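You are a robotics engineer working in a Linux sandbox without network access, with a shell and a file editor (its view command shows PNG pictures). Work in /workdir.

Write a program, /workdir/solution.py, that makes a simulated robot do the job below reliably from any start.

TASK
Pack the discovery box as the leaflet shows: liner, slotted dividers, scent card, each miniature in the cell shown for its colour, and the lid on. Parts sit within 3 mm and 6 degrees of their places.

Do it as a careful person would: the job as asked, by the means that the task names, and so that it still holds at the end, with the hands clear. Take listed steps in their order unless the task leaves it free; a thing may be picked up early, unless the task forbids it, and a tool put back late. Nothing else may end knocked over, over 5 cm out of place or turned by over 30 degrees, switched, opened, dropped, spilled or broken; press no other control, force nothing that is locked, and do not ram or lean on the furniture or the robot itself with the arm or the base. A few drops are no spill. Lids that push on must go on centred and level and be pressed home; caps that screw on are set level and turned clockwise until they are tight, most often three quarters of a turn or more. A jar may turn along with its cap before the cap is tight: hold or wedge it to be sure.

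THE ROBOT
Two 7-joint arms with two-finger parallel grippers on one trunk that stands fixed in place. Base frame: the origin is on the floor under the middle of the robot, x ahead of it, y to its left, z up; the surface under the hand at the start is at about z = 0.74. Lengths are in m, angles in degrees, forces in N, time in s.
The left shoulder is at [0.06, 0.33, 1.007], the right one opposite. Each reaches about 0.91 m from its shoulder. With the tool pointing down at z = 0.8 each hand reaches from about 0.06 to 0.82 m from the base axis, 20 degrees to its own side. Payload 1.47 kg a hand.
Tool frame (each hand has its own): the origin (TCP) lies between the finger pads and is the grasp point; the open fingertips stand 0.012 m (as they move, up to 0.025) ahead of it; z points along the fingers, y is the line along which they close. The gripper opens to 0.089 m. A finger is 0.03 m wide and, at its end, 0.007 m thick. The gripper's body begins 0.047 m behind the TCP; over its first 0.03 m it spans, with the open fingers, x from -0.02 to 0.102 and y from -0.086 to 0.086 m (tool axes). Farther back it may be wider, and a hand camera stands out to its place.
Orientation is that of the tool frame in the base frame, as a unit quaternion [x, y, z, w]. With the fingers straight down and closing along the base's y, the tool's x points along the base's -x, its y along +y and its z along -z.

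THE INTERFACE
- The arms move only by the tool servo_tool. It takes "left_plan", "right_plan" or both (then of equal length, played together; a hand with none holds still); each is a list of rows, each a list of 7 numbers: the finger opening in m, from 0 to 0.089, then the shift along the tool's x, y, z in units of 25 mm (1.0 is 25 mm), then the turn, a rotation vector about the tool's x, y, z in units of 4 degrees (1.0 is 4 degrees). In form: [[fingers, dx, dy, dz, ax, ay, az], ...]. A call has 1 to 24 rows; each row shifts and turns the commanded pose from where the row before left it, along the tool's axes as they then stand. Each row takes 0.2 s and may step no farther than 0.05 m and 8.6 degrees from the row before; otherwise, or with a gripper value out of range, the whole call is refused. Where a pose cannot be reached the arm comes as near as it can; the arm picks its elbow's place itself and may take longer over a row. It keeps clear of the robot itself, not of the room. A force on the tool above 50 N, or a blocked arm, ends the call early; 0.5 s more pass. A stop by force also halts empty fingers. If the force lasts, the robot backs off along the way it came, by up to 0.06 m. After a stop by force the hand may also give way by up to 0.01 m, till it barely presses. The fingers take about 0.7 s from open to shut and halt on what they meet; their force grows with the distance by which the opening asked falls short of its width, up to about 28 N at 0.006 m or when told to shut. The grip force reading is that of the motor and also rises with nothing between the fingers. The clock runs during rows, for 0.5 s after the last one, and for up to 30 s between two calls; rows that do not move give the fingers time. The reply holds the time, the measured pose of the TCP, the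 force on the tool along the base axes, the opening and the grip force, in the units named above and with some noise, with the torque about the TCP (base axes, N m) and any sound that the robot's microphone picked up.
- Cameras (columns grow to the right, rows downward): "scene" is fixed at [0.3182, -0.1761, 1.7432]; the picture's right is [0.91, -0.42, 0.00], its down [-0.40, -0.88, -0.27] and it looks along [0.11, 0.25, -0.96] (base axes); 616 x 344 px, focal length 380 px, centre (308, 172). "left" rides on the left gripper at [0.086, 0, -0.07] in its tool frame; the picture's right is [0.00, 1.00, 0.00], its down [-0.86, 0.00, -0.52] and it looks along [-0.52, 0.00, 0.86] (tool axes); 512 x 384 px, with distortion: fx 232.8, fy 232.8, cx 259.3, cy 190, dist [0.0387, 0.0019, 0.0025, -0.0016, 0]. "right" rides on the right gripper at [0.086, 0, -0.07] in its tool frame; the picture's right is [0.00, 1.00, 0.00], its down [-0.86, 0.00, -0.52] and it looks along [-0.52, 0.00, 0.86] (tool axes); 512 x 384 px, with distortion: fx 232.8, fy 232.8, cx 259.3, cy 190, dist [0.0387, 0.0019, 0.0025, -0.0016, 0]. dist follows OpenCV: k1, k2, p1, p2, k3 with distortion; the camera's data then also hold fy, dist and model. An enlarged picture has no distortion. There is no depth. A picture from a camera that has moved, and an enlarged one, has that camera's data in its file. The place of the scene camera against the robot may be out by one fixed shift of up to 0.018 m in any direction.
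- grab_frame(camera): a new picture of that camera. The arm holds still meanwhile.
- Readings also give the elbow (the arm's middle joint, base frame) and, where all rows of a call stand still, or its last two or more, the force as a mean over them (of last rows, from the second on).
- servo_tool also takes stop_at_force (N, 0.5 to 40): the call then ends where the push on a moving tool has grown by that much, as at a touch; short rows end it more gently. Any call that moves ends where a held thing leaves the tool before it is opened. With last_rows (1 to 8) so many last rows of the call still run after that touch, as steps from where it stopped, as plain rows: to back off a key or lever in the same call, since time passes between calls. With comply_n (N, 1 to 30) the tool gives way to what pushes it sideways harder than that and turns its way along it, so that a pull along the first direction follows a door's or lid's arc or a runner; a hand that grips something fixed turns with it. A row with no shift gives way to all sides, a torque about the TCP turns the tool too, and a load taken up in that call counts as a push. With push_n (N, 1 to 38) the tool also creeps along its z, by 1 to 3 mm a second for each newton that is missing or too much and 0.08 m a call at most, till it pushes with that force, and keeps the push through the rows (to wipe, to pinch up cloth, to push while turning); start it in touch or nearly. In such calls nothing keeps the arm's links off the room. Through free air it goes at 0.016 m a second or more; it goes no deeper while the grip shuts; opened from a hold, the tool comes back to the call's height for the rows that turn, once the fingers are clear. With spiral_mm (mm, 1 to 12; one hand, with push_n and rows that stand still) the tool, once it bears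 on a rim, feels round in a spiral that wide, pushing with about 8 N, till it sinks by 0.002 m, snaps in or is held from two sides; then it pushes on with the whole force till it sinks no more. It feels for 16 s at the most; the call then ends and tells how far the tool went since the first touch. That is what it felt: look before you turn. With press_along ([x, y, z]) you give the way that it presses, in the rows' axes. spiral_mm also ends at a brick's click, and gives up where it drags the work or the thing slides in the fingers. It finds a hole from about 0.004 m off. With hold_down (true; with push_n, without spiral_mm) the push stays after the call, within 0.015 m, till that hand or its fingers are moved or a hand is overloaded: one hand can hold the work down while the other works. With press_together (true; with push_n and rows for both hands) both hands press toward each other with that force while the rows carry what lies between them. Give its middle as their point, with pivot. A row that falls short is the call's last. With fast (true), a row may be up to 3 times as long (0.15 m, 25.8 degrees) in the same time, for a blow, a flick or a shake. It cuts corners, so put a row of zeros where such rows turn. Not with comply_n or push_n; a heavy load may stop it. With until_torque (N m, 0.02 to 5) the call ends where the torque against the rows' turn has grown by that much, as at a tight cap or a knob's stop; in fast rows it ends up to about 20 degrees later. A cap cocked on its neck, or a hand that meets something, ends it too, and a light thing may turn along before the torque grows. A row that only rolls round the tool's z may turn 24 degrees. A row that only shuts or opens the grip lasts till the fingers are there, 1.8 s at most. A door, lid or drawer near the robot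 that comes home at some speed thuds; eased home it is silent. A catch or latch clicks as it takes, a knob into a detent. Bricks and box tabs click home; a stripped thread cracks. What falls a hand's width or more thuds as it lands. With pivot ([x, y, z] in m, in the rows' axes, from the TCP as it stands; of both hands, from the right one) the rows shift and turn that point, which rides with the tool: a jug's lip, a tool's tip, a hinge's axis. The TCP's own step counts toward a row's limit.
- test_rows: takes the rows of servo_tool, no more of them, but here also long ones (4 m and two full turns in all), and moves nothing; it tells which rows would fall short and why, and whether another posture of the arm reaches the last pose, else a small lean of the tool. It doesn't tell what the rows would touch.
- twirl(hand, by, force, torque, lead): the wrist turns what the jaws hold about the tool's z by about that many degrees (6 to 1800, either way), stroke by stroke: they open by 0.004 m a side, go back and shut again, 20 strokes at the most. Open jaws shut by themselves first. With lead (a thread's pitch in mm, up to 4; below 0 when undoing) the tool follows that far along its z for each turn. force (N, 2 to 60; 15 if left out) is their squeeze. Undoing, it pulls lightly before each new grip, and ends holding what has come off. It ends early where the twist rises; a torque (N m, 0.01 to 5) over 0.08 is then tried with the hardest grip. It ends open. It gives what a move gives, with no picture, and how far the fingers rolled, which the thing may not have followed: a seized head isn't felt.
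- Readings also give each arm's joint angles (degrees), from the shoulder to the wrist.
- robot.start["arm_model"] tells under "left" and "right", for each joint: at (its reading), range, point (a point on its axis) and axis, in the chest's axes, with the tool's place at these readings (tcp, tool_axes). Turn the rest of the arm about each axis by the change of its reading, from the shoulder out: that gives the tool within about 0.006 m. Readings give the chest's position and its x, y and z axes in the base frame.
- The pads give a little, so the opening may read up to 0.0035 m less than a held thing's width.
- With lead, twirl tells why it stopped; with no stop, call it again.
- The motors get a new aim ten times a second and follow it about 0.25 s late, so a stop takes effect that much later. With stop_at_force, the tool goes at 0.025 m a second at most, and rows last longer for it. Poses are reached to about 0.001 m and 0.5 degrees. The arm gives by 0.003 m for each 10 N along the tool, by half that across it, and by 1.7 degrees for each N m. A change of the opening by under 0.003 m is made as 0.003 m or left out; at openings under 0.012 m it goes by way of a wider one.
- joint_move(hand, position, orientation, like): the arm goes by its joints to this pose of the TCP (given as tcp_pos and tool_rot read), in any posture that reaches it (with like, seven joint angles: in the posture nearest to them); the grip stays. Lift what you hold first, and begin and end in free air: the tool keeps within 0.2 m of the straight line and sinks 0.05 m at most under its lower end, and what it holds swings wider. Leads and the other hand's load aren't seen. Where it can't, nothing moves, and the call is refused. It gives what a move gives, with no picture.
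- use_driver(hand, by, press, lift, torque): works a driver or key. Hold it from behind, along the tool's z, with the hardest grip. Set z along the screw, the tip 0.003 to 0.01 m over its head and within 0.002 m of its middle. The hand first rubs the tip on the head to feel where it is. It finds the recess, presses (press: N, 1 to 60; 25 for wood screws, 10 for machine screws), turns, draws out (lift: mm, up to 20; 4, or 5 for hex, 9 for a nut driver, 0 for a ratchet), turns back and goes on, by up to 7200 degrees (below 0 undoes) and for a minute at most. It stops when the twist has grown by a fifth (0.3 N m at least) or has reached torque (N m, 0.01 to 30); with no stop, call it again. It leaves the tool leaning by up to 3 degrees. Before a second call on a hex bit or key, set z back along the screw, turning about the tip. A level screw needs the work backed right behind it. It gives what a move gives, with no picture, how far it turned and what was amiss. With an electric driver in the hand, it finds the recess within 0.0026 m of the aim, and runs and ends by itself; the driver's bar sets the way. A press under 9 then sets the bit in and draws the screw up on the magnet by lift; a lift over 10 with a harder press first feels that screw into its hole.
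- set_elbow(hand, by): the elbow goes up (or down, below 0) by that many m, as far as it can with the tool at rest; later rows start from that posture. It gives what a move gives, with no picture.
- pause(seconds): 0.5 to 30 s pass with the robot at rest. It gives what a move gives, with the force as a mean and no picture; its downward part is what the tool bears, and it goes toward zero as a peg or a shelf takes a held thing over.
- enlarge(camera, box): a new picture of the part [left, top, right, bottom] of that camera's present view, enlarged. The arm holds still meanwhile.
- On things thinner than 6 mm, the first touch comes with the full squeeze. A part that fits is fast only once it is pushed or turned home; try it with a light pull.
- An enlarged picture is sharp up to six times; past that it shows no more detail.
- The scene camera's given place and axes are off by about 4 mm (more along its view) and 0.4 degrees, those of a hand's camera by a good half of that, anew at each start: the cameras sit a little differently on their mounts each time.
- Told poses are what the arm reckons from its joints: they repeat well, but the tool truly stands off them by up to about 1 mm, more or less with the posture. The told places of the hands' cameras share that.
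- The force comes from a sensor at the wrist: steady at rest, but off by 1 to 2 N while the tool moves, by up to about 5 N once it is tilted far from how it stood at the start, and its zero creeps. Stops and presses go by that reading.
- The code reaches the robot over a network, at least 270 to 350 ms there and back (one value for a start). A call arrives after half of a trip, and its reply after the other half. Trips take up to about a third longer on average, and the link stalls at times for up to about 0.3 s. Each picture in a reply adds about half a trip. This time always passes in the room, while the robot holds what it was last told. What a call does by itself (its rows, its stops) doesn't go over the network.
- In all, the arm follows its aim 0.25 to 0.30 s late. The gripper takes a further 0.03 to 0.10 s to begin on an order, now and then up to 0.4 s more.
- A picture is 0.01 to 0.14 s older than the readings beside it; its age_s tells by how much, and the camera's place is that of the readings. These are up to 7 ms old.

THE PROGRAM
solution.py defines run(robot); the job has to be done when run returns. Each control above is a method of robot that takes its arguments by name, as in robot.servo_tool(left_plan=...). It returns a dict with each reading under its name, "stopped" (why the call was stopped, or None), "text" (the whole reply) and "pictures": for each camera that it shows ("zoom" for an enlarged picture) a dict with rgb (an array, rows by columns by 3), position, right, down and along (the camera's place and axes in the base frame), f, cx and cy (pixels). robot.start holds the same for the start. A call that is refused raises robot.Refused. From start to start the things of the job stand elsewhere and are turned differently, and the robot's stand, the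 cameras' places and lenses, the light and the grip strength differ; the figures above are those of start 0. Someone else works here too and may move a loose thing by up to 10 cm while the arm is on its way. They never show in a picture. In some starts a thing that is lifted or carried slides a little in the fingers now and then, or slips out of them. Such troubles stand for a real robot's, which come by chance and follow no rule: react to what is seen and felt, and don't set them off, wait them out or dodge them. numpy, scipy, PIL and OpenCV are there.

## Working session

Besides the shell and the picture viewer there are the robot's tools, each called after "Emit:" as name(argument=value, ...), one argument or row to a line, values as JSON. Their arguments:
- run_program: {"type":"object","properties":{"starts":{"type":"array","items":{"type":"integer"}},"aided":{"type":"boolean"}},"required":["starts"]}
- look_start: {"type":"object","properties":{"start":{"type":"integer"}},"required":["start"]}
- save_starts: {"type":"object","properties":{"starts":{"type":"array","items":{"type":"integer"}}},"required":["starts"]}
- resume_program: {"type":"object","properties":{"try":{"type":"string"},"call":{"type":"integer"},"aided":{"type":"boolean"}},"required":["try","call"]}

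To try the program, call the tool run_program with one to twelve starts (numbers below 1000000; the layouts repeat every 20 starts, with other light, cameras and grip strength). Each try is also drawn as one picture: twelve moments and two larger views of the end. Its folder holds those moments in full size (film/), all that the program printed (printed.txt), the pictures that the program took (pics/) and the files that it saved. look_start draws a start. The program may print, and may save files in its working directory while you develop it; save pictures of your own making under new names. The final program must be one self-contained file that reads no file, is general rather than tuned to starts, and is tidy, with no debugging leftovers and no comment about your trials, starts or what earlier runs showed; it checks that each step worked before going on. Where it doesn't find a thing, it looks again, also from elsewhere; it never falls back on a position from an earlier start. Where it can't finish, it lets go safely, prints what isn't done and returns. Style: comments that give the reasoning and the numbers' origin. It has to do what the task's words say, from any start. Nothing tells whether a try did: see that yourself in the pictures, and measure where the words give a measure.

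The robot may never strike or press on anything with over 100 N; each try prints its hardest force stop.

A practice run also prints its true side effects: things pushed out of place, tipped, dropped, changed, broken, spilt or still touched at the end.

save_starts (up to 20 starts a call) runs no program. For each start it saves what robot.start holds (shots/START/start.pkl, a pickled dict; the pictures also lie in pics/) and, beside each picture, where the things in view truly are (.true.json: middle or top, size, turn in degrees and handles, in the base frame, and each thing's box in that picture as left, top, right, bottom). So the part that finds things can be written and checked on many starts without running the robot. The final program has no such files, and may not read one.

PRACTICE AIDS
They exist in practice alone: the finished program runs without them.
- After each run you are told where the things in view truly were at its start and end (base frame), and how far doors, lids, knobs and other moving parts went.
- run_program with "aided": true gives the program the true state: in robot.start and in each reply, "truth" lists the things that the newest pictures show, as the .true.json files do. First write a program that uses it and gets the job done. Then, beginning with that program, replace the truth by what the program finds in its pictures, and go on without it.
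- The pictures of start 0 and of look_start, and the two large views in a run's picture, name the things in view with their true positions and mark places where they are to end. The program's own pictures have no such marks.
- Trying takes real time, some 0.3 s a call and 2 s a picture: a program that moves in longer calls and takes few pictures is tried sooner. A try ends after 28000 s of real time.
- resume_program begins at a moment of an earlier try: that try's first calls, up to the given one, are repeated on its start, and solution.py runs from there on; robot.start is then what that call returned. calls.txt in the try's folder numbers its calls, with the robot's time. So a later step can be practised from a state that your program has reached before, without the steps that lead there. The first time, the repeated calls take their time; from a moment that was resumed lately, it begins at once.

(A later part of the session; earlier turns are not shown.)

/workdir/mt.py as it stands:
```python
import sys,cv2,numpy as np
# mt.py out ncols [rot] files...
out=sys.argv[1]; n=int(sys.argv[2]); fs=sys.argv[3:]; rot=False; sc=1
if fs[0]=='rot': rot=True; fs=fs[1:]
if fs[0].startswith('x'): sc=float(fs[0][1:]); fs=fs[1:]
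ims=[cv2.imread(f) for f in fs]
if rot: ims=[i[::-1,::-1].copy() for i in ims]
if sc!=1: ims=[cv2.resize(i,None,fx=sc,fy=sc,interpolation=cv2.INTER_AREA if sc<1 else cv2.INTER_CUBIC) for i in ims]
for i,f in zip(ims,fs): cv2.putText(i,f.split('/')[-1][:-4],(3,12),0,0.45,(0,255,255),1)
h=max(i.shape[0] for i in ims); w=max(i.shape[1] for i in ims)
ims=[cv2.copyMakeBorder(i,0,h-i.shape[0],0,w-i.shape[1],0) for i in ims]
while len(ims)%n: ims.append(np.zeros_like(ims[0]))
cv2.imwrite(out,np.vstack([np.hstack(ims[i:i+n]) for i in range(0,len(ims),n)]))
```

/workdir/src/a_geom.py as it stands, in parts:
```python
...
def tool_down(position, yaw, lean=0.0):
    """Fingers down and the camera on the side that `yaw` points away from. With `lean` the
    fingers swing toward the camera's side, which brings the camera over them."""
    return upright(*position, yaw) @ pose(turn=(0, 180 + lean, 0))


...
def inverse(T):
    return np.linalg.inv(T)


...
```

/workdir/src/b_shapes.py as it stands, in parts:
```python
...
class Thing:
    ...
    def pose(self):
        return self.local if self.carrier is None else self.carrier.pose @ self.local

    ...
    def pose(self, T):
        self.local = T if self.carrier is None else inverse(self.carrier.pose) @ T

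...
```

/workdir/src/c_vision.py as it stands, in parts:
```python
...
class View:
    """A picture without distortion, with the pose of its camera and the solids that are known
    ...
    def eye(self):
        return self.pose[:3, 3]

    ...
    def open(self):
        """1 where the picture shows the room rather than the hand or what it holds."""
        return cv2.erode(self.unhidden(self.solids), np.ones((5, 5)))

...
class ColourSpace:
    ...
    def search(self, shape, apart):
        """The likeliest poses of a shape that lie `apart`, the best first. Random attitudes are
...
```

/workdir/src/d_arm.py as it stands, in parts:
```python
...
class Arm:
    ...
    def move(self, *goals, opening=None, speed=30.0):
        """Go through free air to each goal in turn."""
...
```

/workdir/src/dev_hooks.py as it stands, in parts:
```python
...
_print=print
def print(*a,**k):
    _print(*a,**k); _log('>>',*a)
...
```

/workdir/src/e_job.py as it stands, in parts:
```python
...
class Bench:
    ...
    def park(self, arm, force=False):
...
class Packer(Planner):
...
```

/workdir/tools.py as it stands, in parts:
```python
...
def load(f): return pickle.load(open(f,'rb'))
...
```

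View /workdir/v/a.png

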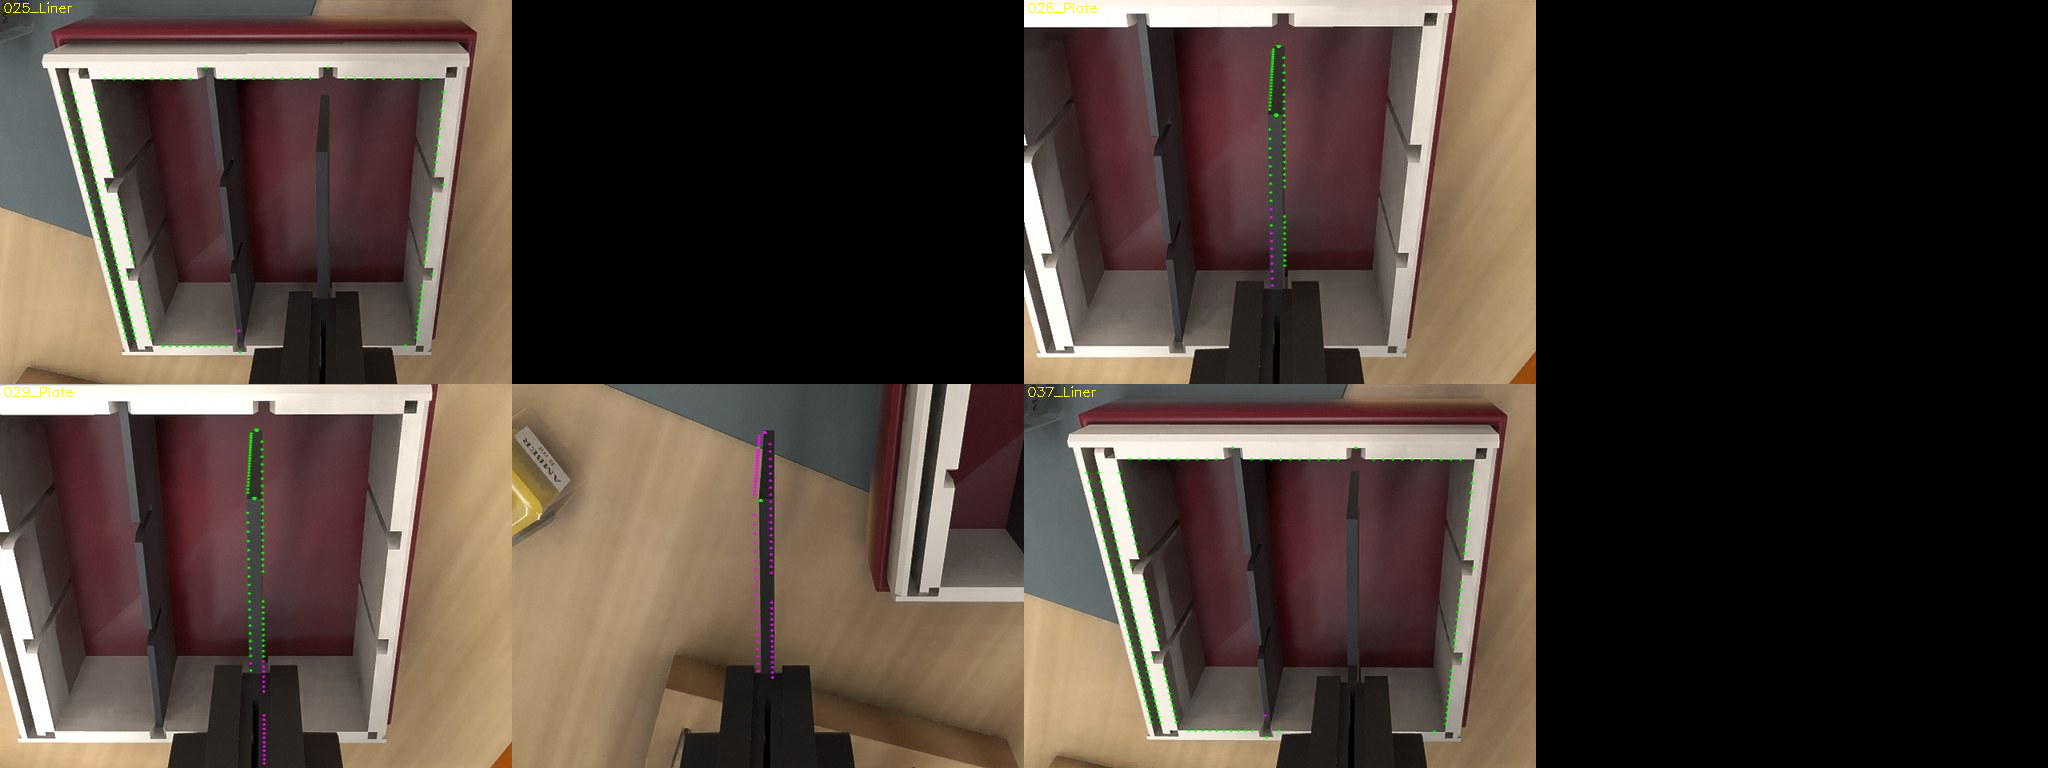

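```bash
cd /workdir && cat src/d_arm.py
```

```text
# ---------------------------------------------------------------- the arms

OPEN = 88.8
CARRY = TABLE + 165  # the TCP's height in transit: a held part clears all on the table by 25
REST_JOINTS = [-15, -40, 0, 136, 0, 84, -15]  # elbow up, hand down, all rolls near their middle


def hand_blocks(gap):
    """The gripper's body, its camera and its fingers in the tool frame, each with the numbers of
    points that stand for it."""
    inner, tip = gap / 2, finger_tip(gap)
    blocks = [(block((-35, 35), (-65, 65), (-160, -45)), (2, 6, 7)),
              (block((60, 112), (-22, 22), (-100, -63)), (3, 3, 2))]
    for s in (-1, 1):
        blocks += [(block((-15, 15), (s * inner, s * (inner + 7.5)), (tip - 30, tip)), (6, 2, 6)),
                   (block((-8, 8), (s * inner, s * (inner + 14)), (tip - 30, tip - 6)), (3, 2, 4))]
    return blocks


@cache
def hand_points(gap):
    return np.array([point for solid, counts in hand_blocks(gap)
                     for point in itertools.product(*map(np.linspace, *solid, counts))])


def hands_fit(A, gap_a, B, gap_b):
    """Whether two hands at these poses stay 8 clear of each other."""
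    points = apply(inverse(A) @ B, hand_points(gap_b))
    return all(np.maximum(low - points, points - high).max(1).min() > 8
               for (low, high), _ in hand_blocks(gap_a))


class Arm:
    def __init__(self, robot, side):
        self.robot, self.side, self.reading = robot, side, robot.start
        self.aim = self.pose  # the controller's commanded pose, from which rows count
        self.opening = OPEN
        self.load, self.load_width = None, 0.0
        self.mishaps = []  # tool poses that it did not get to
        self.lens = View(robot.start["pictures"][side])
        self.wood = self.lens.wood
        self.lens_distortion = robot.start["pictures"][side].get("dist", np.zeros(5))
        self.mount = inverse(self.pose) @ self.lens.told
        self.mount_error = np.eye(4)
        model = robot.start["arm_model"][side]
        joints = 1000 * np.array(model["point"])
        self.shoulder = joints[0] + 1000 * np.array(robot.start["chest position"])
        self.stretch = np.linalg.norm(joints[3] - joints[0]) + np.linalg.norm(joints[4] - joints[3])
        roll_axis, to_tcp = np.array(model["axis"][6]), 1000 * np.array(model["tcp"]) - joints[4]
        self.hand_length = abs(to_tcp @ roll_axis)
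        self.wrist_offset = np.linalg.norm(np.cross(to_tcp, roll_axis))
        self.mirror = 1 if side == "left" else -1
        self.rest = tool_down((330, 400 * self.mirror, TABLE + 320), 180)

    # --- readings

    @property
    def pose(self):
        T = pose(1000 * np.array(self.reading[self.side + "_tcp_pos"]))
        T[:3, :3] = Rotation.from_quat(self.reading[self.side + "_tool_rot"]).as_matrix()
        return T

    @property
    def gap(self):
        return 1000 * self.reading[self.side + "_finger_gap"]

    @property
    def joints(self):
        return self.reading[self.side + "_joint angles"]

    @property
    def force(self):
        return np.array(self.reading[self.side + "_contact_force"])

    def solids(self):
        """Pads, ribs and links of the fingers and the gripper's body, each 1 oversize."""
        inner, tip = self.gap / 2 - 0.5, finger_tip(self.gap) + 1
        blocks = [block((-32, 32), (-70, 70), (-160, -40))]
        for s in (-1, 1):
            blocks += [block((-16, 16), (s * inner, s * (inner + 8.5)), (-20, tip)),
                       block((-9, 9), (s * inner, s * (inner + 15)), (-20, tip - 5)),
                       block((-15, 15), (s * inner, s * (inner + 55)), (-47, tip - 40))]
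        return [(self.pose, b) for b in blocks]

    # --- what the arm can reach

    def bearing(self, T):
        return np.degrees(np.arctan2(T[1, 3] - self.shoulder[1], T[0, 3] - self.shoulder[0]))

    def slack(self, T):
        """How far the arm is from fully stretched with the tool at T, or from folding up against
        itself or the trunk; the latter bounds are those that test_rows gives."""
        wrist = T[:3, 3] - self.hand_length * T[:3, 2] - self.shoulder
        ahead = wrist @ T[:3, 2]
        aside = np.linalg.norm(wrist - ahead * T[:3, 2])
        return min(self.stretch - np.hypot(ahead, aside - self.wrist_offset),
                   np.hypot(*wrist[:2]) - 190 + 0.45 * min(wrist[2], 0), wrist[0] - 110, T[0, 3] - 210)

    def roll(self, T):
        """The last joint's angle at T with the elbow up: zero with the camera facing outward."""
        return self.mirror * wrap(yaw_of(T) - self.bearing(T) - 180)

    # --- moving

    def play(self, poses, opening=None, **options):
        """Run through the poses. Returns why the robot stopped early, or None."""
        self.opening = self.opening if opening is None else min(opening, OPEN)
        for first in range(0, len(poses), 24):
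            rows, before = [], self.aim
            for T in poses[first:first + 24]:
                step = inverse(before) @ T
                rows.append([float(v) for v in (self.opening / 1000, *step[:3, 3] / 25,
                                                *turn_of(step) / 4)])
                before = T
            self.reading = self.robot.servo_tool(**{self.side + "_plan": rows}, **options)
            self.aim = before
            if self.reading["stopped"]:
                self.aim = self.pose
            self.check_load()
            if self.reading["stopped"]:
                return self.reading["stopped"]
        return None

    def check_load(self):
        """A load that is lost between two calls shows only in the fingers having shut."""
        if self.load and (self.gap < max(self.load_width - 8, 0.5)
                          or "left the tool" in (self.reading["stopped"] or "")):
            thing = self.load
            self.let_go(None)
            raise Dropped(f"the {thing.name} slipped out of the fingers")

    def let_go(self, carrier):
        self.load.ride_on(carrier)
        self.load = None

    @property
    def twist(self):
        """The shoulder's and forearm's rolls wind up on servo moves; their limit is 175."""
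        if self.joints[5] < 20:  # once the wrist is past straight, it may come back the wrong way
            return 175
        return max(abs(self.joints[0]), abs(self.joints[2]), 1.5 * abs(self.joints[4]))

    def untwist(self):
        """Go to the rest posture by the joints. If there is no way from here, there may be one
        next time."""
        with contextlib.suppress(self.robot.Refused):
            self.reading = self.robot.joint_move(
                hand=self.side, position=list(self.rest[:3, 3] / 1000), like=REST_JOINTS,
                orientation=list(Rotation.from_matrix(self.rest[:3, :3]).as_quat()))
            self.aim = self.pose
            self.check_load()

    def follow_reading(self, share):
        """Correct the reckoned commanded pose by part of what the arm reports."""
        error = inverse(self.aim) @ self.pose
        self.aim = self.aim @ pose(share * error[:3, 3], share * turn_of(error))

    def path(self, start, goal, roll, speed):
        """Rows from start to goal that ease in and out, turning the way the last joint allows."""
        swing = wrap(self.bearing(goal) - self.bearing(start))
        turn = min((wrap(yaw_of(goal) - yaw_of(start)) + k for k in (-360, 0, 360)),
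                   key=lambda d: abs(roll + self.mirror * (d - swing)) + 0.05 * abs(d))
        turned = upright(yaw=turn) @ start
        lean = turn_of(inverse(turned) @ goal)
        shift = goal[:3, 3] - start[:3, 3]
        # Easing peaks at 1.5 times the mean step; a row may turn 8.6 degrees.
        count = int(max(np.linalg.norm(shift) / speed, (abs(turn) + np.linalg.norm(lean)) / 5.5)) + 2
        poses = []
        for t in np.arange(1, count + 1) / count:
            t = t * t * (3 - 2 * t)
            T = upright(yaw=t * turn) @ start @ pose(turn=t * lean)
            T[:3, 3] = start[:3, 3] + t * shift
            poses.append(T)
        return poses, roll + self.mirror * (turn - swing)

    def move(self, *goals, opening=None, speed=30.0):
        """Go through free air to each goal in turn."""
        poses, start, roll = [], self.aim, self.joints[6]
        for goal in goals:
            if max(difference(start, goal)) > 0.05 or not poses:
                more, roll = self.path(start, goal, roll, speed)
                poses, start = poses + more, goal
        stopped = self.play(poses, opening)
        off, turned = difference(self.pose, goals[-1])
        if stopped or off > 4 or turned > 2:
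            self.aim = self.pose
            raise Short(f"the {self.side} hand did not arrive ({stopped or f'{off:.0f} mm short'})")
        self.follow_reading(0.5)

    def feel_to(self, goal, force, step):
        """A straight move that ends at a touch. The stop comes 0.25 s late, so rows of `step` mm
        add about 4 N per mm. Returns how far short of the goal the hand ended."""
        start = self.aim
        count = max(1, int(np.ceil(difference(start, goal)[0] / step)))
        whole = inverse(start) @ goal
        poses = [start @ pose(t * whole[:3, 3], t * turn_of(whole))
                 for t in np.arange(1, count + 1) / count]
        stopped = self.play(poses, stop_at_force=force)
        short = (goal[:3, 3] - self.pose[:3, 3]) @ unit(goal[:3, 3] - start[:3, 3])
        return max(short, 0.01) if stopped else 0.0

    def grip(self, opening):
        self.play([self.aim], opening)

    # --- the hand's camera

    def looking_at(self, point, distance, yaw, lean):
        """The tool pose that has `point` a little above the middle of the picture, clear of the
        fingers: the camera looks 31 degrees off their direction, the point lies 27 off."""
        T = tool_down((0, 0, 0), yaw, lean)
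        ray = np.array([-np.sin(np.radians(27)), 0, np.cos(np.radians(27))])
        T[:3, 3] = point - apply(T, self.mount[:3, 3] + distance * ray)
        return T

    def picture(self, points=None):
        """A new picture, enlarged as far as it goes while it still holds the points."""
        height, width = self.lens.rgb.shape[:2]
        if points is not None:
            seen = apply(inverse(self.pose @ self.mount @ self.mount_error), points)
            flat = seen[:, :2] / np.maximum(seen[:, 2:], 1)
            radial = 1 + self.lens_distortion[0] * np.minimum(np.sum(flat ** 2, 1, keepdims=True), 2)
            pixels = np.clip(flat * radial * self.lens.focal + self.lens.centre, 0, (width, height))
            low, high = pixels.min(0), pixels.max(0)
            half = np.array([width, height]) / 2 * max(*(high - low) / (width, height), 1 / 6)
            middle = np.clip((low + high) / 2, half, (width, height) - half)
            if half[0] < 0.43 * width:
                box = [int(round(v)) for v in (*(middle - half), *(middle + half))]
                reply = self.robot.enlarge(camera=self.side, box=box)
                return View(reply["pictures"]["zoom"], self.mount_error, self.solids(), self.wood)
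        picture = self.robot.grab_frame(camera=self.side)["pictures"][self.side]
        wood = wood_in(picture["rgb"])
        self.wood = self.wood if wood is None else wood
        return View(picture, self.mount_error, self.solids(), self.wood)
```

```bash
cd /workdir && python3 - <<'E'
import pickle,numpy as np,json,glob
for n in ('026','028','029','032','034','035'):
    d=pickle.load(open(f'runs/023_start316/fits/{n}_Plate.pkl','rb'))
    for v in d['views']:
        told=v['told']; tool=v['solids'][0][0]
        M=np.linalg.inv(tool)@told
        print(n,np.round(M[:3,3],2),np.round(tool[:3,3],2), np.round((np.linalg.inv(tool)@v['pose'])[:3,3],2))
E
sed -n 150,162p runs/023_start316/calls.txt | cut -c1-260; grep -n "class View" -A32 src/c_vision.py | head -60
```

```text
026 [ 8.611e+01 -3.000e-02 -7.105e+01] [476.4 -15.4 860.9] [ 85.27   0.86 -73.45]
028 [ 85.85  -0.88 -70.15] [476.5 -16.4 862. ] [ 85.01   0.   -72.56]
029 [132.94 110.99 -62.17] [562.   69.5 872.2] [ 85.01   0.   -72.56]
029 [ 8.635e+01  8.000e-02 -7.090e+01] [562.   69.5 872.2] [ 85.51   0.97 -73.31]
032 [ 85.83  -0.55 -71.29] [476.8 -16.5 861.7] [ 84.98   0.33 -73.7 ]
034 [ 85.81  -1.07 -71.3 ] [475.6 -16.2 860.9] [ 84.97  -0.19 -73.71]
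035 [133.57 110.1  -63.74] [560.7  69.3 871.1] [ 84.97  -0.19 -73.71]
035 [ 86.38  -0.51 -70.95] [560.7  69.3 871.1] [ 85.54   0.38 -73.36]
150 430.4 s enlarge
151 430.9 s enlarge
152 432.5 s servo_tool
153 433.8 s servo_tool
154 435.0 s servo_tool
155 437.4 s servo_tool
156 438.6 s servo_tool
157 441.2 s servo_tool
158 441.5 s enlarge
159 442.1 s enlarge
160 444.6 s servo_tool
161 444.9 s enlarge
162 449.4 s servo_tool
32:class View:
33-    """A picture without distortion, with the pose of its camera and the solids that are known
34-    to stand in the way."""
35-
36-    def __init__(self, picture, mount_error=np.eye(4), solids=(), wood=180 * WOOD):
37-        self.rgb = picture["rgb"]
38-        self.focal = np.array([picture["f"], picture.get("fy", picture["f"])], float)
39-        self.centre = np.array([picture["cx"], picture["cy"]], float)
40-        if picture.get("dist") is not None:
41-            K = np.array([[self.focal[0], 0, self.centre[0]], [0, self.focal[1], self.centre[1]],
42-                          [0, 0, 1]])
43-            self.rgb = cv2.undistort(self.rgb, K, np.array(picture["dist"], float))
44-        axes = np.column_stack([picture[k] for k in ("right", "down", "along")])
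45-        self.told = pose(1000 * np.array(picture["position"]),
46-                         np.degrees(Rotation.from_matrix(axes).as_rotvec()))
47-        self.pose = self.told @ mount_error
48-        self.solids, self.wood = list(solids), wood
49-        self.smooth = cv2.GaussianBlur(self.rgb.astype(np.float32), (0, 0), 0.6)
50-        self.image = self.smooth * (180 / max(float(np.percentile(self.smooth.max(2), 85)), 20))
51-
52-    @property
53-    def eye(self):
54-        return self.pose[:3, 3]
55-
56-    def project(self, points):
57-        c = apply(inverse(self.pose), points)
58-        return c[..., :2] / np.maximum(c[..., 2:], 1) * self.focal + self.centre
59-
60-    def inside(self, pixels, margin=0):
61-        size = np.array(self.rgb.shape[1::-1])
62-        return np.all((pixels >= margin) & (pixels <= size - 1 - margin), axis=-1)
63-
64-    def sample(self, image, points):
```

```bash
cd /workdir && python3 - <<'E'
import pickle,numpy as np,json,glob
from scipy.spatial.transform import Rotation as R
for run in sorted(glob.glob('runs/016_*'))[:4]+sorted(glob.glob('runs/023_*')):
    Ms=[]
    for f in sorted(glob.glob(run+'/fits/*_Plate.pkl')+glob.glob(run+'/fits/*_Miniature.pkl')+glob.glob(run+'/fits/*_Liner.pkl')):
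        d=pickle.load(open(f,'rb')); v=d['views'][-1]
        if not v['solids']: continue
        M=np.linalg.inv(v['solids'][0][0])@v['told']
        if np.linalg.norm(M[:3,3]-(86,0,-70))<8: Ms.append(M)
    P=np.array([M[:3,3] for M in Ms]); med=np.median(P,0)
    # effect at the tool point
    M0=np.eye(4); M0[:3,3]=med; M0[:3,:3]=R.from_matrix([M[:3,:3] for M in Ms]).mean().as_matrix()
    Q=np.array([(M@np.linalg.inv(M0)@np.array([0,0,50,1]))[:3]-(0,0,50) for M in Ms])
    print(run,len(P),med.round(1),'std',Q.std(0).round(2),'max',np.abs(Q).max(0).round(2))
E
```

```text
runs/016_start203 67 [ 86.1  -0.  -70.8] std [0.3  0.43 0.34] max [0.85 0.95 0.94]
runs/016_start204 16 [ 85.9  -0.6 -70.8] std [0.4  0.23 0.27] max [0.9  0.48 0.9 ]
runs/016_start205 6 [ 85.7  -0.4 -70.4] std [0.43 0.33 0.41] max [0.84 0.65 0.84]
runs/016_start207 69 [ 85.1   0.3 -70.8] std [0.33 0.3  0.27] max [1.39 0.87 0.78]
runs/023_start310 33 [ 85.4  -0.  -70.9] std [0.21 0.36 0.24] max [0.61 1.02 0.67]
runs/023_start313 49 [ 85.9   0.1 -70.9] std [0.28 0.5  0.31] max [0.75 1.18 0.73]
runs/023_start314 47 [ 85.6  -0.4 -70.9] std [0.38 0.3  0.31] max [0.97 1.02 1.17]
runs/023_start316 181 [ 86.2  -0.4 -70.8] std [0.25 0.31 0.29] max [0.7  0.94 0.94]
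runs/023_start318 55 [ 86.    0.1 -70.7] std [0.3  0.43 0.31] max [0.95 1.05 0.81]
runs/023_start319 136 [ 85.5   0.3 -70.8] std [0.42 0.3  0.27] max [1.68 0.92 0.75]
```

```bash
cd /workdir && cat build.sh && cat > exp5.py <<'E'

def run(robot):
    p=Packer(robot); a=p.left
    p.park(p.right)
    for goal in [tool_down((480,150,900),150),tool_down((500,0,860),110),tool_down((500,0,835),110),tool_down((500,0,834),110),tool_down((560,80,870),110),tool_down((520,200,830),200)]:
        aim0=goal
        a.move(goal)
        out=[np.round(a.pose[:3,3]-goal[:3,3],2).tolist()]
        for k in range(3):
            r=robot.grab_frame(camera='left') if k<2 else robot.pause(seconds=2)
            if 'left_tcp_pos' in r:
                out.append(np.round(1000*np.array(r['left_tcp_pos'])-goal[:3,3],2).tolist())
            if k<2: out.append(('cam',np.round((View(r['pictures']['left']).told@inverse(a.mount))[:3,3]-goal[:3,3],2).tolist()))
        _print(out)
    _print(list(robot.enlarge(camera='left',box=[100,100,300,250]).keys()))
E
./build.sh exp5.py
```

```text
#!/bin/bash
cd /workdir
if [ "$1" = final ]; then cat src/[a-z]_*.py > solution.py; else cat src/[a-z]_*.py src/dev_hooks.py $1 > solution.py; fi
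python3 -m py_compile solution.py && wc -l solution.py
2240 solution.py
```

Emit:
run_program(
  starts=[0],
  aided=true,
)

```text
start 0: the program ran to its end; ended at 52 s after 28 calls; force stops 0; side effects: none; picture: runs/024_start0/film.png
truly, at the start (base frame, m): discovery box middle [0.648, 0.092, 0.757], turned -172.0 degrees; grooved liner middle [0.612, 0.28, 0.76], turned -10.0 degrees; black divider middle [0.363, 0.309, 0.77], turned -104.0 degrees; yellow divider middle [0.421, 0.294, 0.77], turned -104.0 degrees; black divider middle [0.392, 0.302, 0.77], turned -104.0 degrees; yellow divider middle [0.45, 0.287, 0.77], turned -104.0 degrees; scent card middle [0.479, 0.28, 0.773], turned -104.0 degrees; red miniature middle [0.516, 0.017, 0.77], turned 99.0 degrees; orange miniature middle [0.541, -0.157, 0.768], turned -18.0 degrees; yellow miniature middle [0.485, -0.199, 0.768], turned -111.0 degrees; green miniature middle [0.592, -0.338, 0.768], turned 66.0 degrees; teal miniature middle [0.721, -0.145, 0.768], turned 131.0 degrees; blue miniature middle [0.534, -0.074, 0.768], turned -143.0 degrees; purple miniature middle [0.48, -0.317, 0.768], turned -172.0 degrees; pink miniature middle [0.531, 0.112, 0.77], turned 87.0 degrees; white miniature middle [0.431, -0.247, 0.768], turned 133.0 degrees
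truly, at the end (base frame, m): discovery box middle [0.648, 0.092, 0.757], turned -172.0 degrees; grooved liner middle [0.612, 0.28, 0.76], turned -10.0 degrees; black divider middle [0.363, 0.309, 0.77], turned -104.0 degrees; yellow divider middle [0.421, 0.294, 0.77], turned -104.0 degrees; black divider middle [0.392, 0.302, 0.77], turned -104.0 degrees; yellow divider middle [0.45, 0.287, 0.77], turned -104.0 degrees; scent card middle [0.479, 0.28, 0.773], turned -104.0 degrees; red miniature middle [0.516, 0.017, 0.77], turned 99.0 degrees; orange miniature middle [0.541, -0.157, 0.768], turned -18.0 degrees; yellow miniature middle [0.485, -0.199, 0.768], turned -111.0 degrees; green miniature middle [0.592, -0.338, 0.768], turned 66.0 degrees; teal miniature middle [0.721, -0.145, 0.768], turned 131.0 degrees; blue miniature middle [0.534, -0.074, 0.768], turned -143.0 degrees; purple miniature middle [0.48, -0.317, 0.768], turned -172.0 degrees; pink miniature middle [0.531, 0.112, 0.77], turned 87.0 degrees; white miniature middle [0.431, -0.247, 0.768], turned 133.0 degrees
[[-0.3, 0.4, -0.2], ('cam', [0.48, 0.33, -0.38]), ('cam', [0.49, 0.43, -0.3]), [-0.3, 0.4, -0.2]]
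[[-0.1, -0.1, 0.4], ('cam', [0.49, 0.16, 0.07]), ('cam', [0.46, 0.22, 0.33]), [-0.3, 0.3, 0.1]]
[[-0.5, 0.2, 0.0], ('cam', [0.26, 0.1, -0.19]), ('cam', [0.17, 0.1, 0.01]), [-0.5, 0.2, 0.2]]
[[-0.3, 0.0, -0.1], ('cam', [1.13, -0.3, -0.18]), ('cam', [1.07, -0.31, -0.1]), [0.2, -0.1, -0.2]]
[[0.4, -0.2, -0.1], ('cam', [0.89, -0.48, -0.28]), ('cam', [0.77, -0.57, -0.36]), [0.1, -0.5, -0.3]]
[[0.6, -0.6, 0.0], ('cam', [1.54, -0.41, 0.01]), ('cam', [1.54, -0.41, 0.02]), [0.7, -0.6, -0.1]]
['stopped', 'text', '2.57 times; it has an f, cx and cy of its own', 'truth', 'pictures']
```

```bash
cd /workdir && python3 - <<'E'
import pickle,numpy as np,json,glob
from scipy.spatial.transform import Rotation as R
for s in range(0,6):
    st=pickle.load(open(f'shots/{s}/start.pkl','rb'))
    for side in ('left','right'):
        Rm=R.from_quat(st[side+'_tool_rot']).as_matrix(); p=np.array(st[side+'_tcp_pos'])*1000; c=np.array(st['pictures'][side]['position'])*1000
        print(s,side,(Rm.T@(c-p)).round(2),end='  ')
    print()
for run in sorted(glob.glob('runs/016_*'))+sorted(glob.glob('runs/023_*'))[:3]:
  for side in (1,-1):
    A=[];b=[]
    for f in sorted(glob.glob(run+'/fits/*.pkl')):
        d=pickle.load(open(f,'rb')); v=d['views'][-1]
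        if not v['solids']: continue
        T=v['solids'][0][0]
        M=np.linalg.inv(T)@v['told']
        key=(np.round(v['focal'][0]/v['focal'][1],3))
        if np.linalg.norm(M[:3,3]-(86,0,-70))<8:
            me=np.linalg.inv(v['told'])@v['pose']
            A.append((round(me[1,3],2),np.hstack([np.eye(3),T[:3,:3].T]))); b.append(M[:3,3])
    keys=sorted({a[0] for a in A},key=lambda k:-sum(a[0]==k for a in A))[:2]
    k=keys[0 if side==1 else -1]
    AA=np.vstack([a[1] for a in A if a[0]==k]); bb=np.hstack([x for a,x in zip(A,b) if a[0]==k])
    AA=AA[:,:5]
    x=np.linalg.lstsq(AA,bb,rcond=None)[0]
    print(run,len(bb)//3,x.round(2),'res',(AA@x-bb).reshape(-1,3).std(0).round(2),'raw',bb.reshape(-1,3).std(0).round(2))
E
```

```text
0 left [ 8.532e+01  7.000e-02 -7.074e+01]  0 right [ 86.     0.57 -70.8 ]  
1 left [ 86.1   0.3 -70.9]  1 right [ 85.7   0.  -71. ]  
2 left [ 85.3    0.83 -70.9 ]  2 right [ 86.    -0.21 -70.8 ]  
3 left [ 85.3   0.6 -70.8]  3 right [ 86.1   0.1 -70.6]  
4 left [ 85.7   0.7 -70.5]  4 right [ 86.24  -0.38 -71.03]  
5 left [ 85.56   0.4  -70.77]  5 right [ 85.9   0.  -70.9]  
runs/016_start203 46 [ 8.584e+01 -8.000e-02 -7.079e+01  1.000e-01  2.500e-01] res [0.25 0.25 0.34] raw [0.26 0.26 0.34]
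runs/016_start203 29 [ 85.68   0.11 -70.87   0.19  -0.5 ] res [0.13 0.21 0.32] raw [0.36 0.23 0.32]
runs/016_start204 21 [ 8.582e+01  1.000e-02 -7.076e+01  1.900e-01  6.800e-01] res [0.24 0.21 0.21] raw [0.44 0.33 0.21]
runs/016_start204 9 [ 8.573e+01 -1.600e-01 -7.084e+01  4.000e-02  1.100e-01] res [0.54 0.49 0.41] raw [0.53 0.49 0.45]
runs/016_start205 21 [ 8.559e+01 -3.000e-02 -7.075e+01  1.600e-01  2.500e-01] res [0.44 0.42 0.31] raw [0.44 0.46 0.33]
runs/016_start205 21 [ 8.559e+01 -3.000e-02 -7.075e+01  1.600e-01  2.500e-01] res [0.44 0.42 0.31] raw [0.44 0.46 0.33]
runs/016_start207 62 [ 8.558e+01  7.000e-02 -7.079e+01 -6.000e-01  1.200e-01] res [0.21 0.22 0.28] raw [0.38 0.35 0.28]
runs/016_start207 15 [ 8.584e+01  1.100e-01 -7.091e+01 -3.000e-02 -6.600e-01] res [0.26 0.09 0.28] raw [0.34 0.2  0.26]
runs/016_start208 64 [ 8.575e+01  5.000e-02 -7.076e+01 -9.000e-02 -4.800e-01] res [0.27 0.28 0.35] raw [0.41 0.36 0.35]
runs/016_start208 28 [ 8.586e+01 -5.000e-02 -7.075e+01  1.300e-01  1.200e-01] res [0.22 0.28 0.3 ] raw [0.22 0.3  0.3 ]
runs/016_start209 43 [ 8.564e+01  2.000e-02 -7.068e+01 -4.500e-01 -2.800e-01] res [0.24 0.26 0.3 ] raw [0.4  0.35 0.29]
runs/016_start209 29 [ 85.67  -0.09 -70.92   0.39  -0.23] res [0.15 0.23 0.34] raw [0.25 0.26 0.34]
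runs/016_start210 34 [ 85.71   0.11 -70.78   0.15  -0.33] res [0.18 0.21 0.35] raw [0.18 0.22 0.35]
runs/016_start210 12 [ 8.583e+01 -1.800e-01 -7.057e+01 -2.000e-02  1.200e-01] res [0.32 0.25 0.23] raw [0.32 0.25 0.25]
runs/016_start211 42 [ 8.568e+01 -3.000e-02 -7.088e+01 -4.100e-01 -3.300e-01] res [0.22 0.28 0.26] raw [0.26 0.44 0.25]
runs/016_start211 39 [ 8.562e+01  1.800e-01 -7.075e+01  1.000e-02  6.400e-01] res [0.18 0.2  0.22] raw [0.26 0.45 0.22]
runs/023_start310 32 [ 8.560e+01 -8.000e-02 -7.081e+01 -2.000e-01  1.900e-01] res [0.19 0.19 0.2 ] raw [0.21 0.24 0.2 ]
runs/023_start310 12 [ 8.562e+01 -7.000e-02 -7.081e+01 -9.000e-02 -4.000e-01] res [0.3  0.12 0.18] raw [0.29 0.33 0.24]
runs/023_start313 32 [ 8.559e+01 -7.000e-02 -7.097e+01  4.600e-01  2.400e-01] res [0.19 0.3  0.32] raw [0.17 0.47 0.33]
runs/023_start313 27 [ 8.589e+01 -4.000e-02 -7.065e+01 -2.500e-01 -4.200e-01] res [0.2  0.22 0.25] raw [0.4  0.22 0.26]
runs/023_start314 48 [ 85.63  -0.1  -70.7    0.17   0.41] res [0.25 0.28 0.32] raw [0.33 0.32 0.33]
runs/023_start314 13 [ 85.49  -0.72 -70.88   0.26  -0.35] res [0.15 0.16 0.29] raw [0.16 0.16 0.29]
```

```bash
cd /workdir && grep -n "DROP lid" runs/023_start314/log.txt; awk '/DROP lid/{f=1} f' runs/023_start314/log.txt | sed 's/  */ /g' | cut -c1-150 | head -60
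```

```text
249:DROP lid at [515.8 31.3 924.3 yaw -130.2 tilt 0.3] k=11/20
DROP lid at [515.8 31.3 924.3 yaw -130.2 tilt 0.3] k=11/20
>> Trouble: the lid slipped out of the fingers.
locate_fallen lid c383
examine_fallen lid c383
 loose058 Lid m=0.94 n=229 [479.3 15.2 774.6 yaw -157.7 tilt 34.2] d=[0.0, 0.0, -0.0, -0.0, 0.0, 0.0] merit 1.08 mid [464. 9. 799.] slots 0.00
 loose059 Lid m=0.92 n=258 [479.6 15.2 774.9 yaw 22.5 tilt 34.3] d=[0.0, 0.0, 0.0, 0.0, 0.0, 0.0] merit 1.06 mid [464. 9. 799.] slots 0.00
 TRUE []
 plan right span 20.0 tool [444.1 1.5 830.8 yaw -157.5 tilt 34.3] effort 0.1 place None 0s
pick right lid c398 j=[-13, -39, -2, 136, -1, 84, -14] [331.0 -401.6 1058.7 yaw -179.8 tilt 0.3]
 feel r 895>831 short=0.0 err=[-0.7, 0.2, 1.0] dF=[-0.2, -0.1, 0.1] gap=28.9 c402
 feel r 831>851 short=0.0 err=[-0.3, -0.3, 0.9] dF=[-0.1, -0.3, -1.1] gap=19.9 c404
line_up right c404 j=[-72, -17, 114, 146, -12, -4, 37] [443.8 1.2 851.7 yaw -157.5 tilt 34.3]
 fit060 Liner m=0.80 n=82 [540.9 48.8 746.7 yaw 59.2 tilt 0.3] d=[0.65, -0.15, 0.31, -0.01, -0.02, 0.2] 
 fit061 Lid m=1.00 n=71 [511.4 4.8 813.3 yaw 58.8 tilt 0.9] d=[-2.31, -0.05, -0.54, -0.05, 0.19, 0.13] 
 feel r 858>849 short=0.0 err=[0.0, 0.4, -0.2] dF=[-0.1, 0.1, -0.1] gap=19.9 c410
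 feel r 849>845 short=0.0 err=[0.3, 0.5, -0.2] dF=[-0.1, 0.1, 0.0] gap=19.9 c411
 feel r 845>835 short=5.5 err=[0.6, 0.3, 5.5] dF=[0.2, -0.4, 1.5] gap=19.9 c412
check_lid c414
 joint_move [-14.3, -39.4, 0.0, 135.6, -0.2, 84.0, -14.1] [0.3299, -0.3995, 1.0602] c416
 fit062 Lid m=1.00 n=266 [539.5 53.2 772.6 yaw 59.7 tilt 0.0] d=[3.23, 0.6, -0.63, -0.09, 0.22, 0.5] 
>> Trouble: the lid does not show in its place.
check_lid c420
 fit063 Lid m=0.99 n=266 [539.7 53.1 772.7 yaw 59.7 tilt 0.0] d=[3.18, 0.42, -0.56, -0.12, 0.2, 0.49] 
>> Trouble: the lid does not show in its place.
check_lid c424
 fit064 Lid m=0.99 n=266 [539.8 53.1 772.6 yaw 59.7 tilt 0.0] d=[3.24, 0.32, -0.63, -0.09, 0.26, 0.5] 
>> Not done: the lid does not show in its place. Not packed: red miniature, orange miniature, yellow miniature, green miniature, teal miniature, blue 
real 1103s cpu 198s
```

```bash
cd /workdir && awk '/DROP first yellow/{f=1} f' runs/023_start318/log.txt | sed 's/  */ /g' | cut -c1-150 | head -64
```

```text
DROP first yellow divider at [404.5 178.2 925.8 yaw 110.5 tilt 0.3] k=5/30
>> Trouble: the first yellow divider slipped out of the fingers.
locate_fallen first yellow divider c206
examine_fallen first yellow divider c206
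 loose041 Plate m=1.00 n=89 [408.1 193.0 751.9 yaw -78.8 tilt 2.3] d=[0.0, 0.0, 0.0, 0.0, 0.0, 0.0] merit 0.93 mid [407. 193. 770.] slots 0.32
 TRUE [([0.407, 0.193, 0.77], -79.0, 0), ([0.436, 0.2, 0.77], -79.0, 0)]
 plan left span 2 tool [409.9 172.9 802.3 yaw 101.2 tilt 2.3] effort 0.1 place None 0s
pick left first yellow divider c215 j=[-4, -15, 29, 145, 10, 48, -132] [391.6 171.8 883.0 yaw 30.0 tilt 0.1]
 feel l 835>802 short=0.0 err=[-0.2, 0.1, 0.9] dF=[-0.1, 0.5, -0.3] gap=10.8 c217
 feel l 802>822 short=0.0 err=[0.2, 0.1, 0.7] dF=[0.9, 0.0, -0.7] gap=2.0 c219
line_up left c219 j=[-19, -4, 44, 147, 2, 33, -56] [410.1 173.0 823.0 yaw 101.1 tilt 2.5]
 fit042 Liner m=1.00 n=193 [368.4 13.0 746.6 yaw -53.1 tilt 1.3] d=[0.5, 0.01, -0.35, 0.16, 0.25, 0.13] 
 fit043 Plate m=0.87 n=97 [377.9 -1.3 812.8 yaw 36.8 tilt 1.2] d=[-0.44, 0.73, 0.04, 0.01, -1.05, 0.13] 
 fit044 Plate m=0.81 n=97 [463.1 83.9 822.9 yaw 36.8 tilt 1.2] d=[-0.39, 1.09, 0.07, -0.02, -0.93, 0.17] 
 fit045 Plate m=0.80 n=94 [466.3 86.7 822.3 yaw 36.4 tilt 10.2] d=[-2.1, 0.84, -2.28, 0.01, 9.03, 0.6] 
 feel l 842>833 short=3.5 err=[0.5, -0.1, 3.4] dF=[0.1, 0.0, 1.0] gap=2.0 c229
 feel l 836>843 short=0.0 err=[0.2, 0.5, -0.2] dF=[-0.1, -0.3, -1.4] gap=2.0 c230
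line_up left c230 j=[-70, -21, 112, 129, 25, 45, 63] [393.1 13.2 842.6 yaw -142.9 tilt 1.7]
 fit046 Liner m=0.99 n=191 [368.4 12.9 746.5 yaw -53.1 tilt 1.4] d=[0.15, -0.05, -0.07, 0.07, 0.07, -0.01] 
 fit047 Plate m=0.79 n=96 [377.9 -0.1 811.9 yaw 36.9 tilt 2.9] d=[-0.54, 0.14, -0.77, 0.0, 1.58, -0.01] 
 fit048 Plate m=0.83 n=96 [462.2 85.5 821.9 yaw 36.9 tilt 2.7] d=[-0.7, -0.25, -0.84, -0.02, 1.39, -0.06] 
 fit049 Plate m=0.82 n=96 [462.4 85.4 822.1 yaw 37.1 tilt 2.7] d=[-0.57, -0.14, -1.07, -0.02, 1.41, -0.28] 
 feel l 841>832 short=4.9 err=[0.4, -0.5, 4.9] dF=[-0.4, -0.5, 1.2] gap=2.0 c239
 feel l 837>842 short=0.0 err=[0.0, 0.3, -0.7] dF=[0.1, -0.1, -1.1] gap=2.0 c240
line_up left c240 j=[-71, -20, 113, 129, 26, 45, 62] [394.0 12.8 841.2 yaw -143.0 tilt 1.1]
 fit050 Liner m=0.98 n=191 [368.7 12.9 746.4 yaw -53.1 tilt 1.4] d=[0.12, 0.26, -0.09, 0.04, 0.03, 0.0] 
 fit051 Plate m=0.88 n=97 [378.3 0.1 811.8 yaw 37.0 tilt 1.0] d=[0.67, 0.14, 0.69, -0.01, -1.49, -0.01] 
 fit052 Plate m=0.86 n=96 [462.6 85.6 820.9 yaw 36.9 tilt 1.2] d=[-0.06, 0.09, -0.06, 0.03, 0.1, -0.03] 
 fit053 Plate m=0.81 n=96 [463.1 85.9 820.6 yaw 37.0 tilt 1.8] d=[0.14, 0.13, 0.02, 0.02, 0.73, -0.11] 
 feel l 841>832 short=5.5 err=[0.7, -0.7, 5.5] dF=[-0.3, 0.1, 1.3] gap=2.0 c249
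 feel l 837>842 short=0.0 err=[-0.3, 0.2, -0.3] dF=[0.3, -0.2, -1.3] gap=2.0 c250
line_up left c250 j=[-71, -21, 113, 128, 27, 45, 61] [394.7 12.0 841.4 yaw -142.9 tilt 0.9]
 fit054 Liner m=0.97 n=192 [368.6 12.8 746.4 yaw -53.1 tilt 1.3] d=[0.01, -0.21, -0.01, -0.1, 0.04, 0.0] 
 fit055 Plate m=0.93 n=97 [378.5 0.3 811.1 yaw 37.1 tilt 1.8] d=[0.27, -0.04, -0.08, 0.0, 0.54, -0.06] 
 fit056 Plate m=0.84 n=96 [463.2 85.9 821.9 yaw 37.1 tilt 1.7] d=[0.19, -0.21, -0.05, 0.02, 0.49, -0.1] 
 fit057 Plate m=0.95 n=95 [465.3 86.9 821.4 yaw 37.6 tilt 7.0] d=[-0.72, 0.1, -1.34, 0.05, 5.92, -0.65] 
 feel l 839>830 short=0.0 err=[-0.0, 0.3, -0.3] dF=[-0.2, 0.4, 0.1] gap=2.0 c259
 feel l 830>809 short=11.5 err=[0.4, -0.3, 11.5] dF=[-0.1, -0.2, -0.3] gap=2.0 c260
 feel l 820>840 short=0.0 err=[-0.3, 0.4, -0.2] dF=[0.1, 0.4, -0.4] gap=2.0 c261
line_up left c261 j=[-77, -21, 116, 127, 32, 49, 54] [395.3 15.4 840.0 yaw -143.7 tilt 5.5]
 fit058 Liner m=0.42 n=191 [375.1 13.7 745.6 yaw -54.0 tilt 1.3] d=[3.23, 5.75, -0.93, -0.16, -0.29, -0.9] 
locate liner c263
 spot Liner 0.01 [485.1 -106.7 740.0 yaw -45.1 tilt 0.0]
 fit059 Liner m=0.49 n=214 [368.8 14.9 746.1 yaw -143.7 tilt 0.9] d=[-1.4, -1.51, -0.26, -0.43, -0.25, -0.61] 
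>> The liner is not where it was; looking for it.
 spot Liner 0.12 [606.1 -209.7 740.0 yaw 56.0 tilt 0.0]
overview c268
 spot Liner 0.50 [906.0 -262.0 740.0 yaw 4.0 tilt 0.0]
 spot Liner 0.12 [908.5 -337.5 740.0 yaw -4.0 tilt 0.0]
 fit060 Liner m=0.07 n=214 [906.1 -260.7 744.6 yaw 87.5 tilt 0.2] d=[1.32, -0.23, 0.09, 0.02, -0.25, -6.46] 
>> The liner is not where it was; looking for it.
 spot Liner 0.44 [901.5 -250.5 740.0 yaw 88.0 tilt 0.0]
 spot Liner 0.28 [908.0 -260.0 740.0 yaw 96.0 tilt 0.0]
 fit061 Liner m=0.09 n=214 [904.5 -249.6 745.0 yaw 86.2 tilt 0.6] d=[1.03, -2.92, 0.53, 0.63, -0.12, -1.85] 
>> The liner is not where it was; looking for it.
overview c284
 spot Liner 0.27 [866.0 190.0 740.0 yaw 80.0 tilt 0.0]
 spot Liner 0.27 [906.0 -262.0 740.0 yaw 96.0 tilt 0.0]
 fit062 Liner m=0.09 n=214 [904.6 -250.6 745.3 yaw 86.3 tilt 0.8] d=[0.04, -3.14, 0.78, 0.64, -0.53, -1.67] 
>> The liner is not where it was; looking for it.
 SOUND c294 heard: thud
 spot Liner 0.42 [901.0 -259.0 740.0 yaw 88.0 tilt 0.0]
 spot Liner 0.30 [903.5 -262.5 740.0 yaw 94.0 tilt 0.0]
 fit063 Liner m=0.05 n=214 [906.2 -262.1 744.9 yaw 90.6 tilt 0.7] d=[0.17, -2.74, 0.36, 0.65, -0.3, -3.45] 
```

```bash
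cd /workdir && cat > t28.py <<'E'
import glob,re,sys
for run in sorted(sum([glob.glob(f'runs/{p}*/log.txt') for p in sys.argv[1:]],[])):
    L=open(run).read().split('\n'); name=None; out=[]; tilt=[]
    for i,l in enumerate(L):
        if l.startswith('pack '): name=' '.join(l.split()[1:-1]).replace('miniature','m').replace('divider','d').replace('first ','1').replace('second ','2')
        m=re.search(r'Liner m=(0.9|1.0).*tilt ([\d.]+)',l)
        if m and name and name!='liner': tilt.append(float(m[2]))
        if l.startswith('line_up'):
            fs=[]
            for k in L[i+1:]:
                if not k.startswith('   '): break
                m=re.search(r'feel . (\d+)>(\d+) short=([\d.]+)',k)
                if m: fs.append((int(m[1]),int(m[2]),float(m[3])))
            if fs and fs[-1][1]>=fs[-1][0]: out.append(f'{name}:{len(fs)-1}/{fs[-2][2]}' if len(fs)>1 else name)
    import numpy as np
    print(run.split('/')[1],f'tilt {np.median(tilt) if tilt else -1:.1f}',' '.join(out)[:330])
E
python3 t28.py 013 014 015 016 017 023; python3 mt.py v/a.png 2 runs/023_start314/fits/060_Liner.jpg runs/023_start314/fits/061_Lid.jpg runs/023_start314/fits/062_Lid.jpg;  python3 - <<'E'
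import pickle
for n in ('060_Liner','062_Lid'):
  d=pickle.load(open(f'/workdir/runs/023_start314/fits/{n}.pkl','rb'))
  for t in d['truth']:
    if 'min' not in t['name']: print(n,t['name'],t['centre'],t.get('yaw'),t.get('tilt'))
E
```

```text
013_start120 tilt 0.1 liner:2/3.7 1yellow d:1/5.9 2yellow d:1/5.8
013_start121 tilt -1.0 
013_start122 tilt 0.2 
013_start126 tilt 0.1 1yellow d:1/6.9
014_start140 tilt 1.1 1yellow d:1/5.5 lid:1/4.9
014_start141 tilt 0.1 2yellow d:1/6.8 2yellow d:1/7.0
014_start142 tilt 0.1 2black d:1/4.5 2yellow d:1/5.3 2yellow d:1/5.9
014_start152 tilt 0.2 2black d:1/5.2 2black d:1/5.2 2yellow d:1/6.1
015_start0 tilt -1.0 
016_start203 tilt 0.2 1yellow d:1/5.9 orange m:1/4.4 orange m:1/3.8
016_start204 tilt 0.2 liner:1/5.7
016_start205 tilt -1.0 
016_start207 tilt 1.2 1yellow d:1/6.1 scent card:1/6.9 scent card:1/6.6
016_start208 tilt 0.4 liner:1/5.9 liner:1/5.2 liner:1/5.3 liner:1/4.8 liner:1/5.1 1black d:1/3.8 1black d:1/3.7 1black d:1/4.1 2black d:1/4.2
016_start209 tilt 0.2 
016_start210 tilt 0.1 liner:4/11.3 liner:4/10.1 2black d:2/28.4 2black d:2/27.7 2black d:2/27.8 2black d:2/27.6 2black d:2/25.0 2black d:2/29.3 2black d:2/25.9
016_start211 tilt 0.1 1yellow d:2/3.6 1yellow d:2/3.8 1yellow d:1/6.0 1yellow d:4/0.0 1yellow d:2/3.7
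017_start305 tilt 0.2 liner:1/9.3
017_start308 tilt 0.6 
017_start310 tilt -1.0 
017_start313 tilt -1.0 
017_start314 tilt -1.0 
017_start315 tilt 0.2 
017_start316 tilt 1.2 2yellow d:1/5.9
017_start317 tilt 0.5 liner:4/9.1
023_start310 tilt 0.2 1yellow d:1/6.6
023_start313 tilt 0.2 1black d:1/5.1 1black d:1/5.1 1black d:1/4.8
023_start314 tilt 0.3 liner:1/4.4 2black d:1/4.8 2yellow d:1/6.0
023_start316 tilt 1.3 1black d:1/2.5 2black d:1/6.0 2black d:1/5.7 2black d:2/2.8 2black d:1/10.1 2black d:1/10.4 2black d:4/11.1 2black d:4/10.4 2black d:1/9.1 2black d:1/9.5 2black d:1/9.2 2black d:1/10.0 2black d:4/10.0 2black d:4/9.8 2black d:4/9.5 2black d:4/9.2 2black d:4/10.0 2black d:1/8.8 2black d:1/9.1 2black d:1/9.1 2black d:4/10.4 2black 
023_start318 tilt 1.3 liner:1/5.9 2black d:1/4.7 2black d:1/5.0 2black d:1/4.2 1yellow d:1/3.5 1yellow d:1/4.9 1yellow d:1/5.5 1yellow d:2/11.5
023_start319 tilt 1.0 1black d:1/5.4 1black d:1/4.6 1black d:1/5.0 2black d:1/5.2 2black d:1/5.4 1yellow d:1/5.1 1yellow d:1/5.2 2yellow d:1/4.0 2yellow d:1/3.6 2yellow d:1/3.7 2yellow d:1/3.9 2yellow d:1/3.6 2yellow d:1/3.5 2yellow d:1/3.6 2yellow d:1/3.4 2yellow d:1/4.1 2yellow d:1/3.8 2yellow d:1/3.9 2yellow d:1/4.0 2yellow d:1/3.9 2yellow d:1/4.0
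060_Liner discovery box [0.539, 0.05, 0.757] -121.0 0
060_Liner grooved liner [0.538, 0.05, 0.766] 59.0 0
060_Liner black divider [0.526, 0.057, 0.764] -121.0 0
060_Liner yellow divider [0.549, 0.063, 0.764] 149.0 0
060_Liner black divider [0.555, 0.04, 0.764] -121.0 0
060_Liner yellow divider [0.532, 0.035, 0.764] 149.0 0
060_Liner scent card [0.494, 0.078, 0.775] 59.0 3
062_Lid discovery box [0.539, 0.05, 0.757] -121.0 0
062_Lid grooved liner [0.539, 0.051, 0.766] 59.0 0
062_Lid black divider [0.527, 0.058, 0.764] -121.0 0
062_Lid yellow divider [0.55, 0.063, 0.764] 149.0 0
062_Lid black divider [0.555, 0.041, 0.764] -121.0 0
062_Lid yellow divider [0.532, 0.035, 0.764] 149.0 0
062_Lid scent card [0.494, 0.078, 0.775] 59.0 3
```

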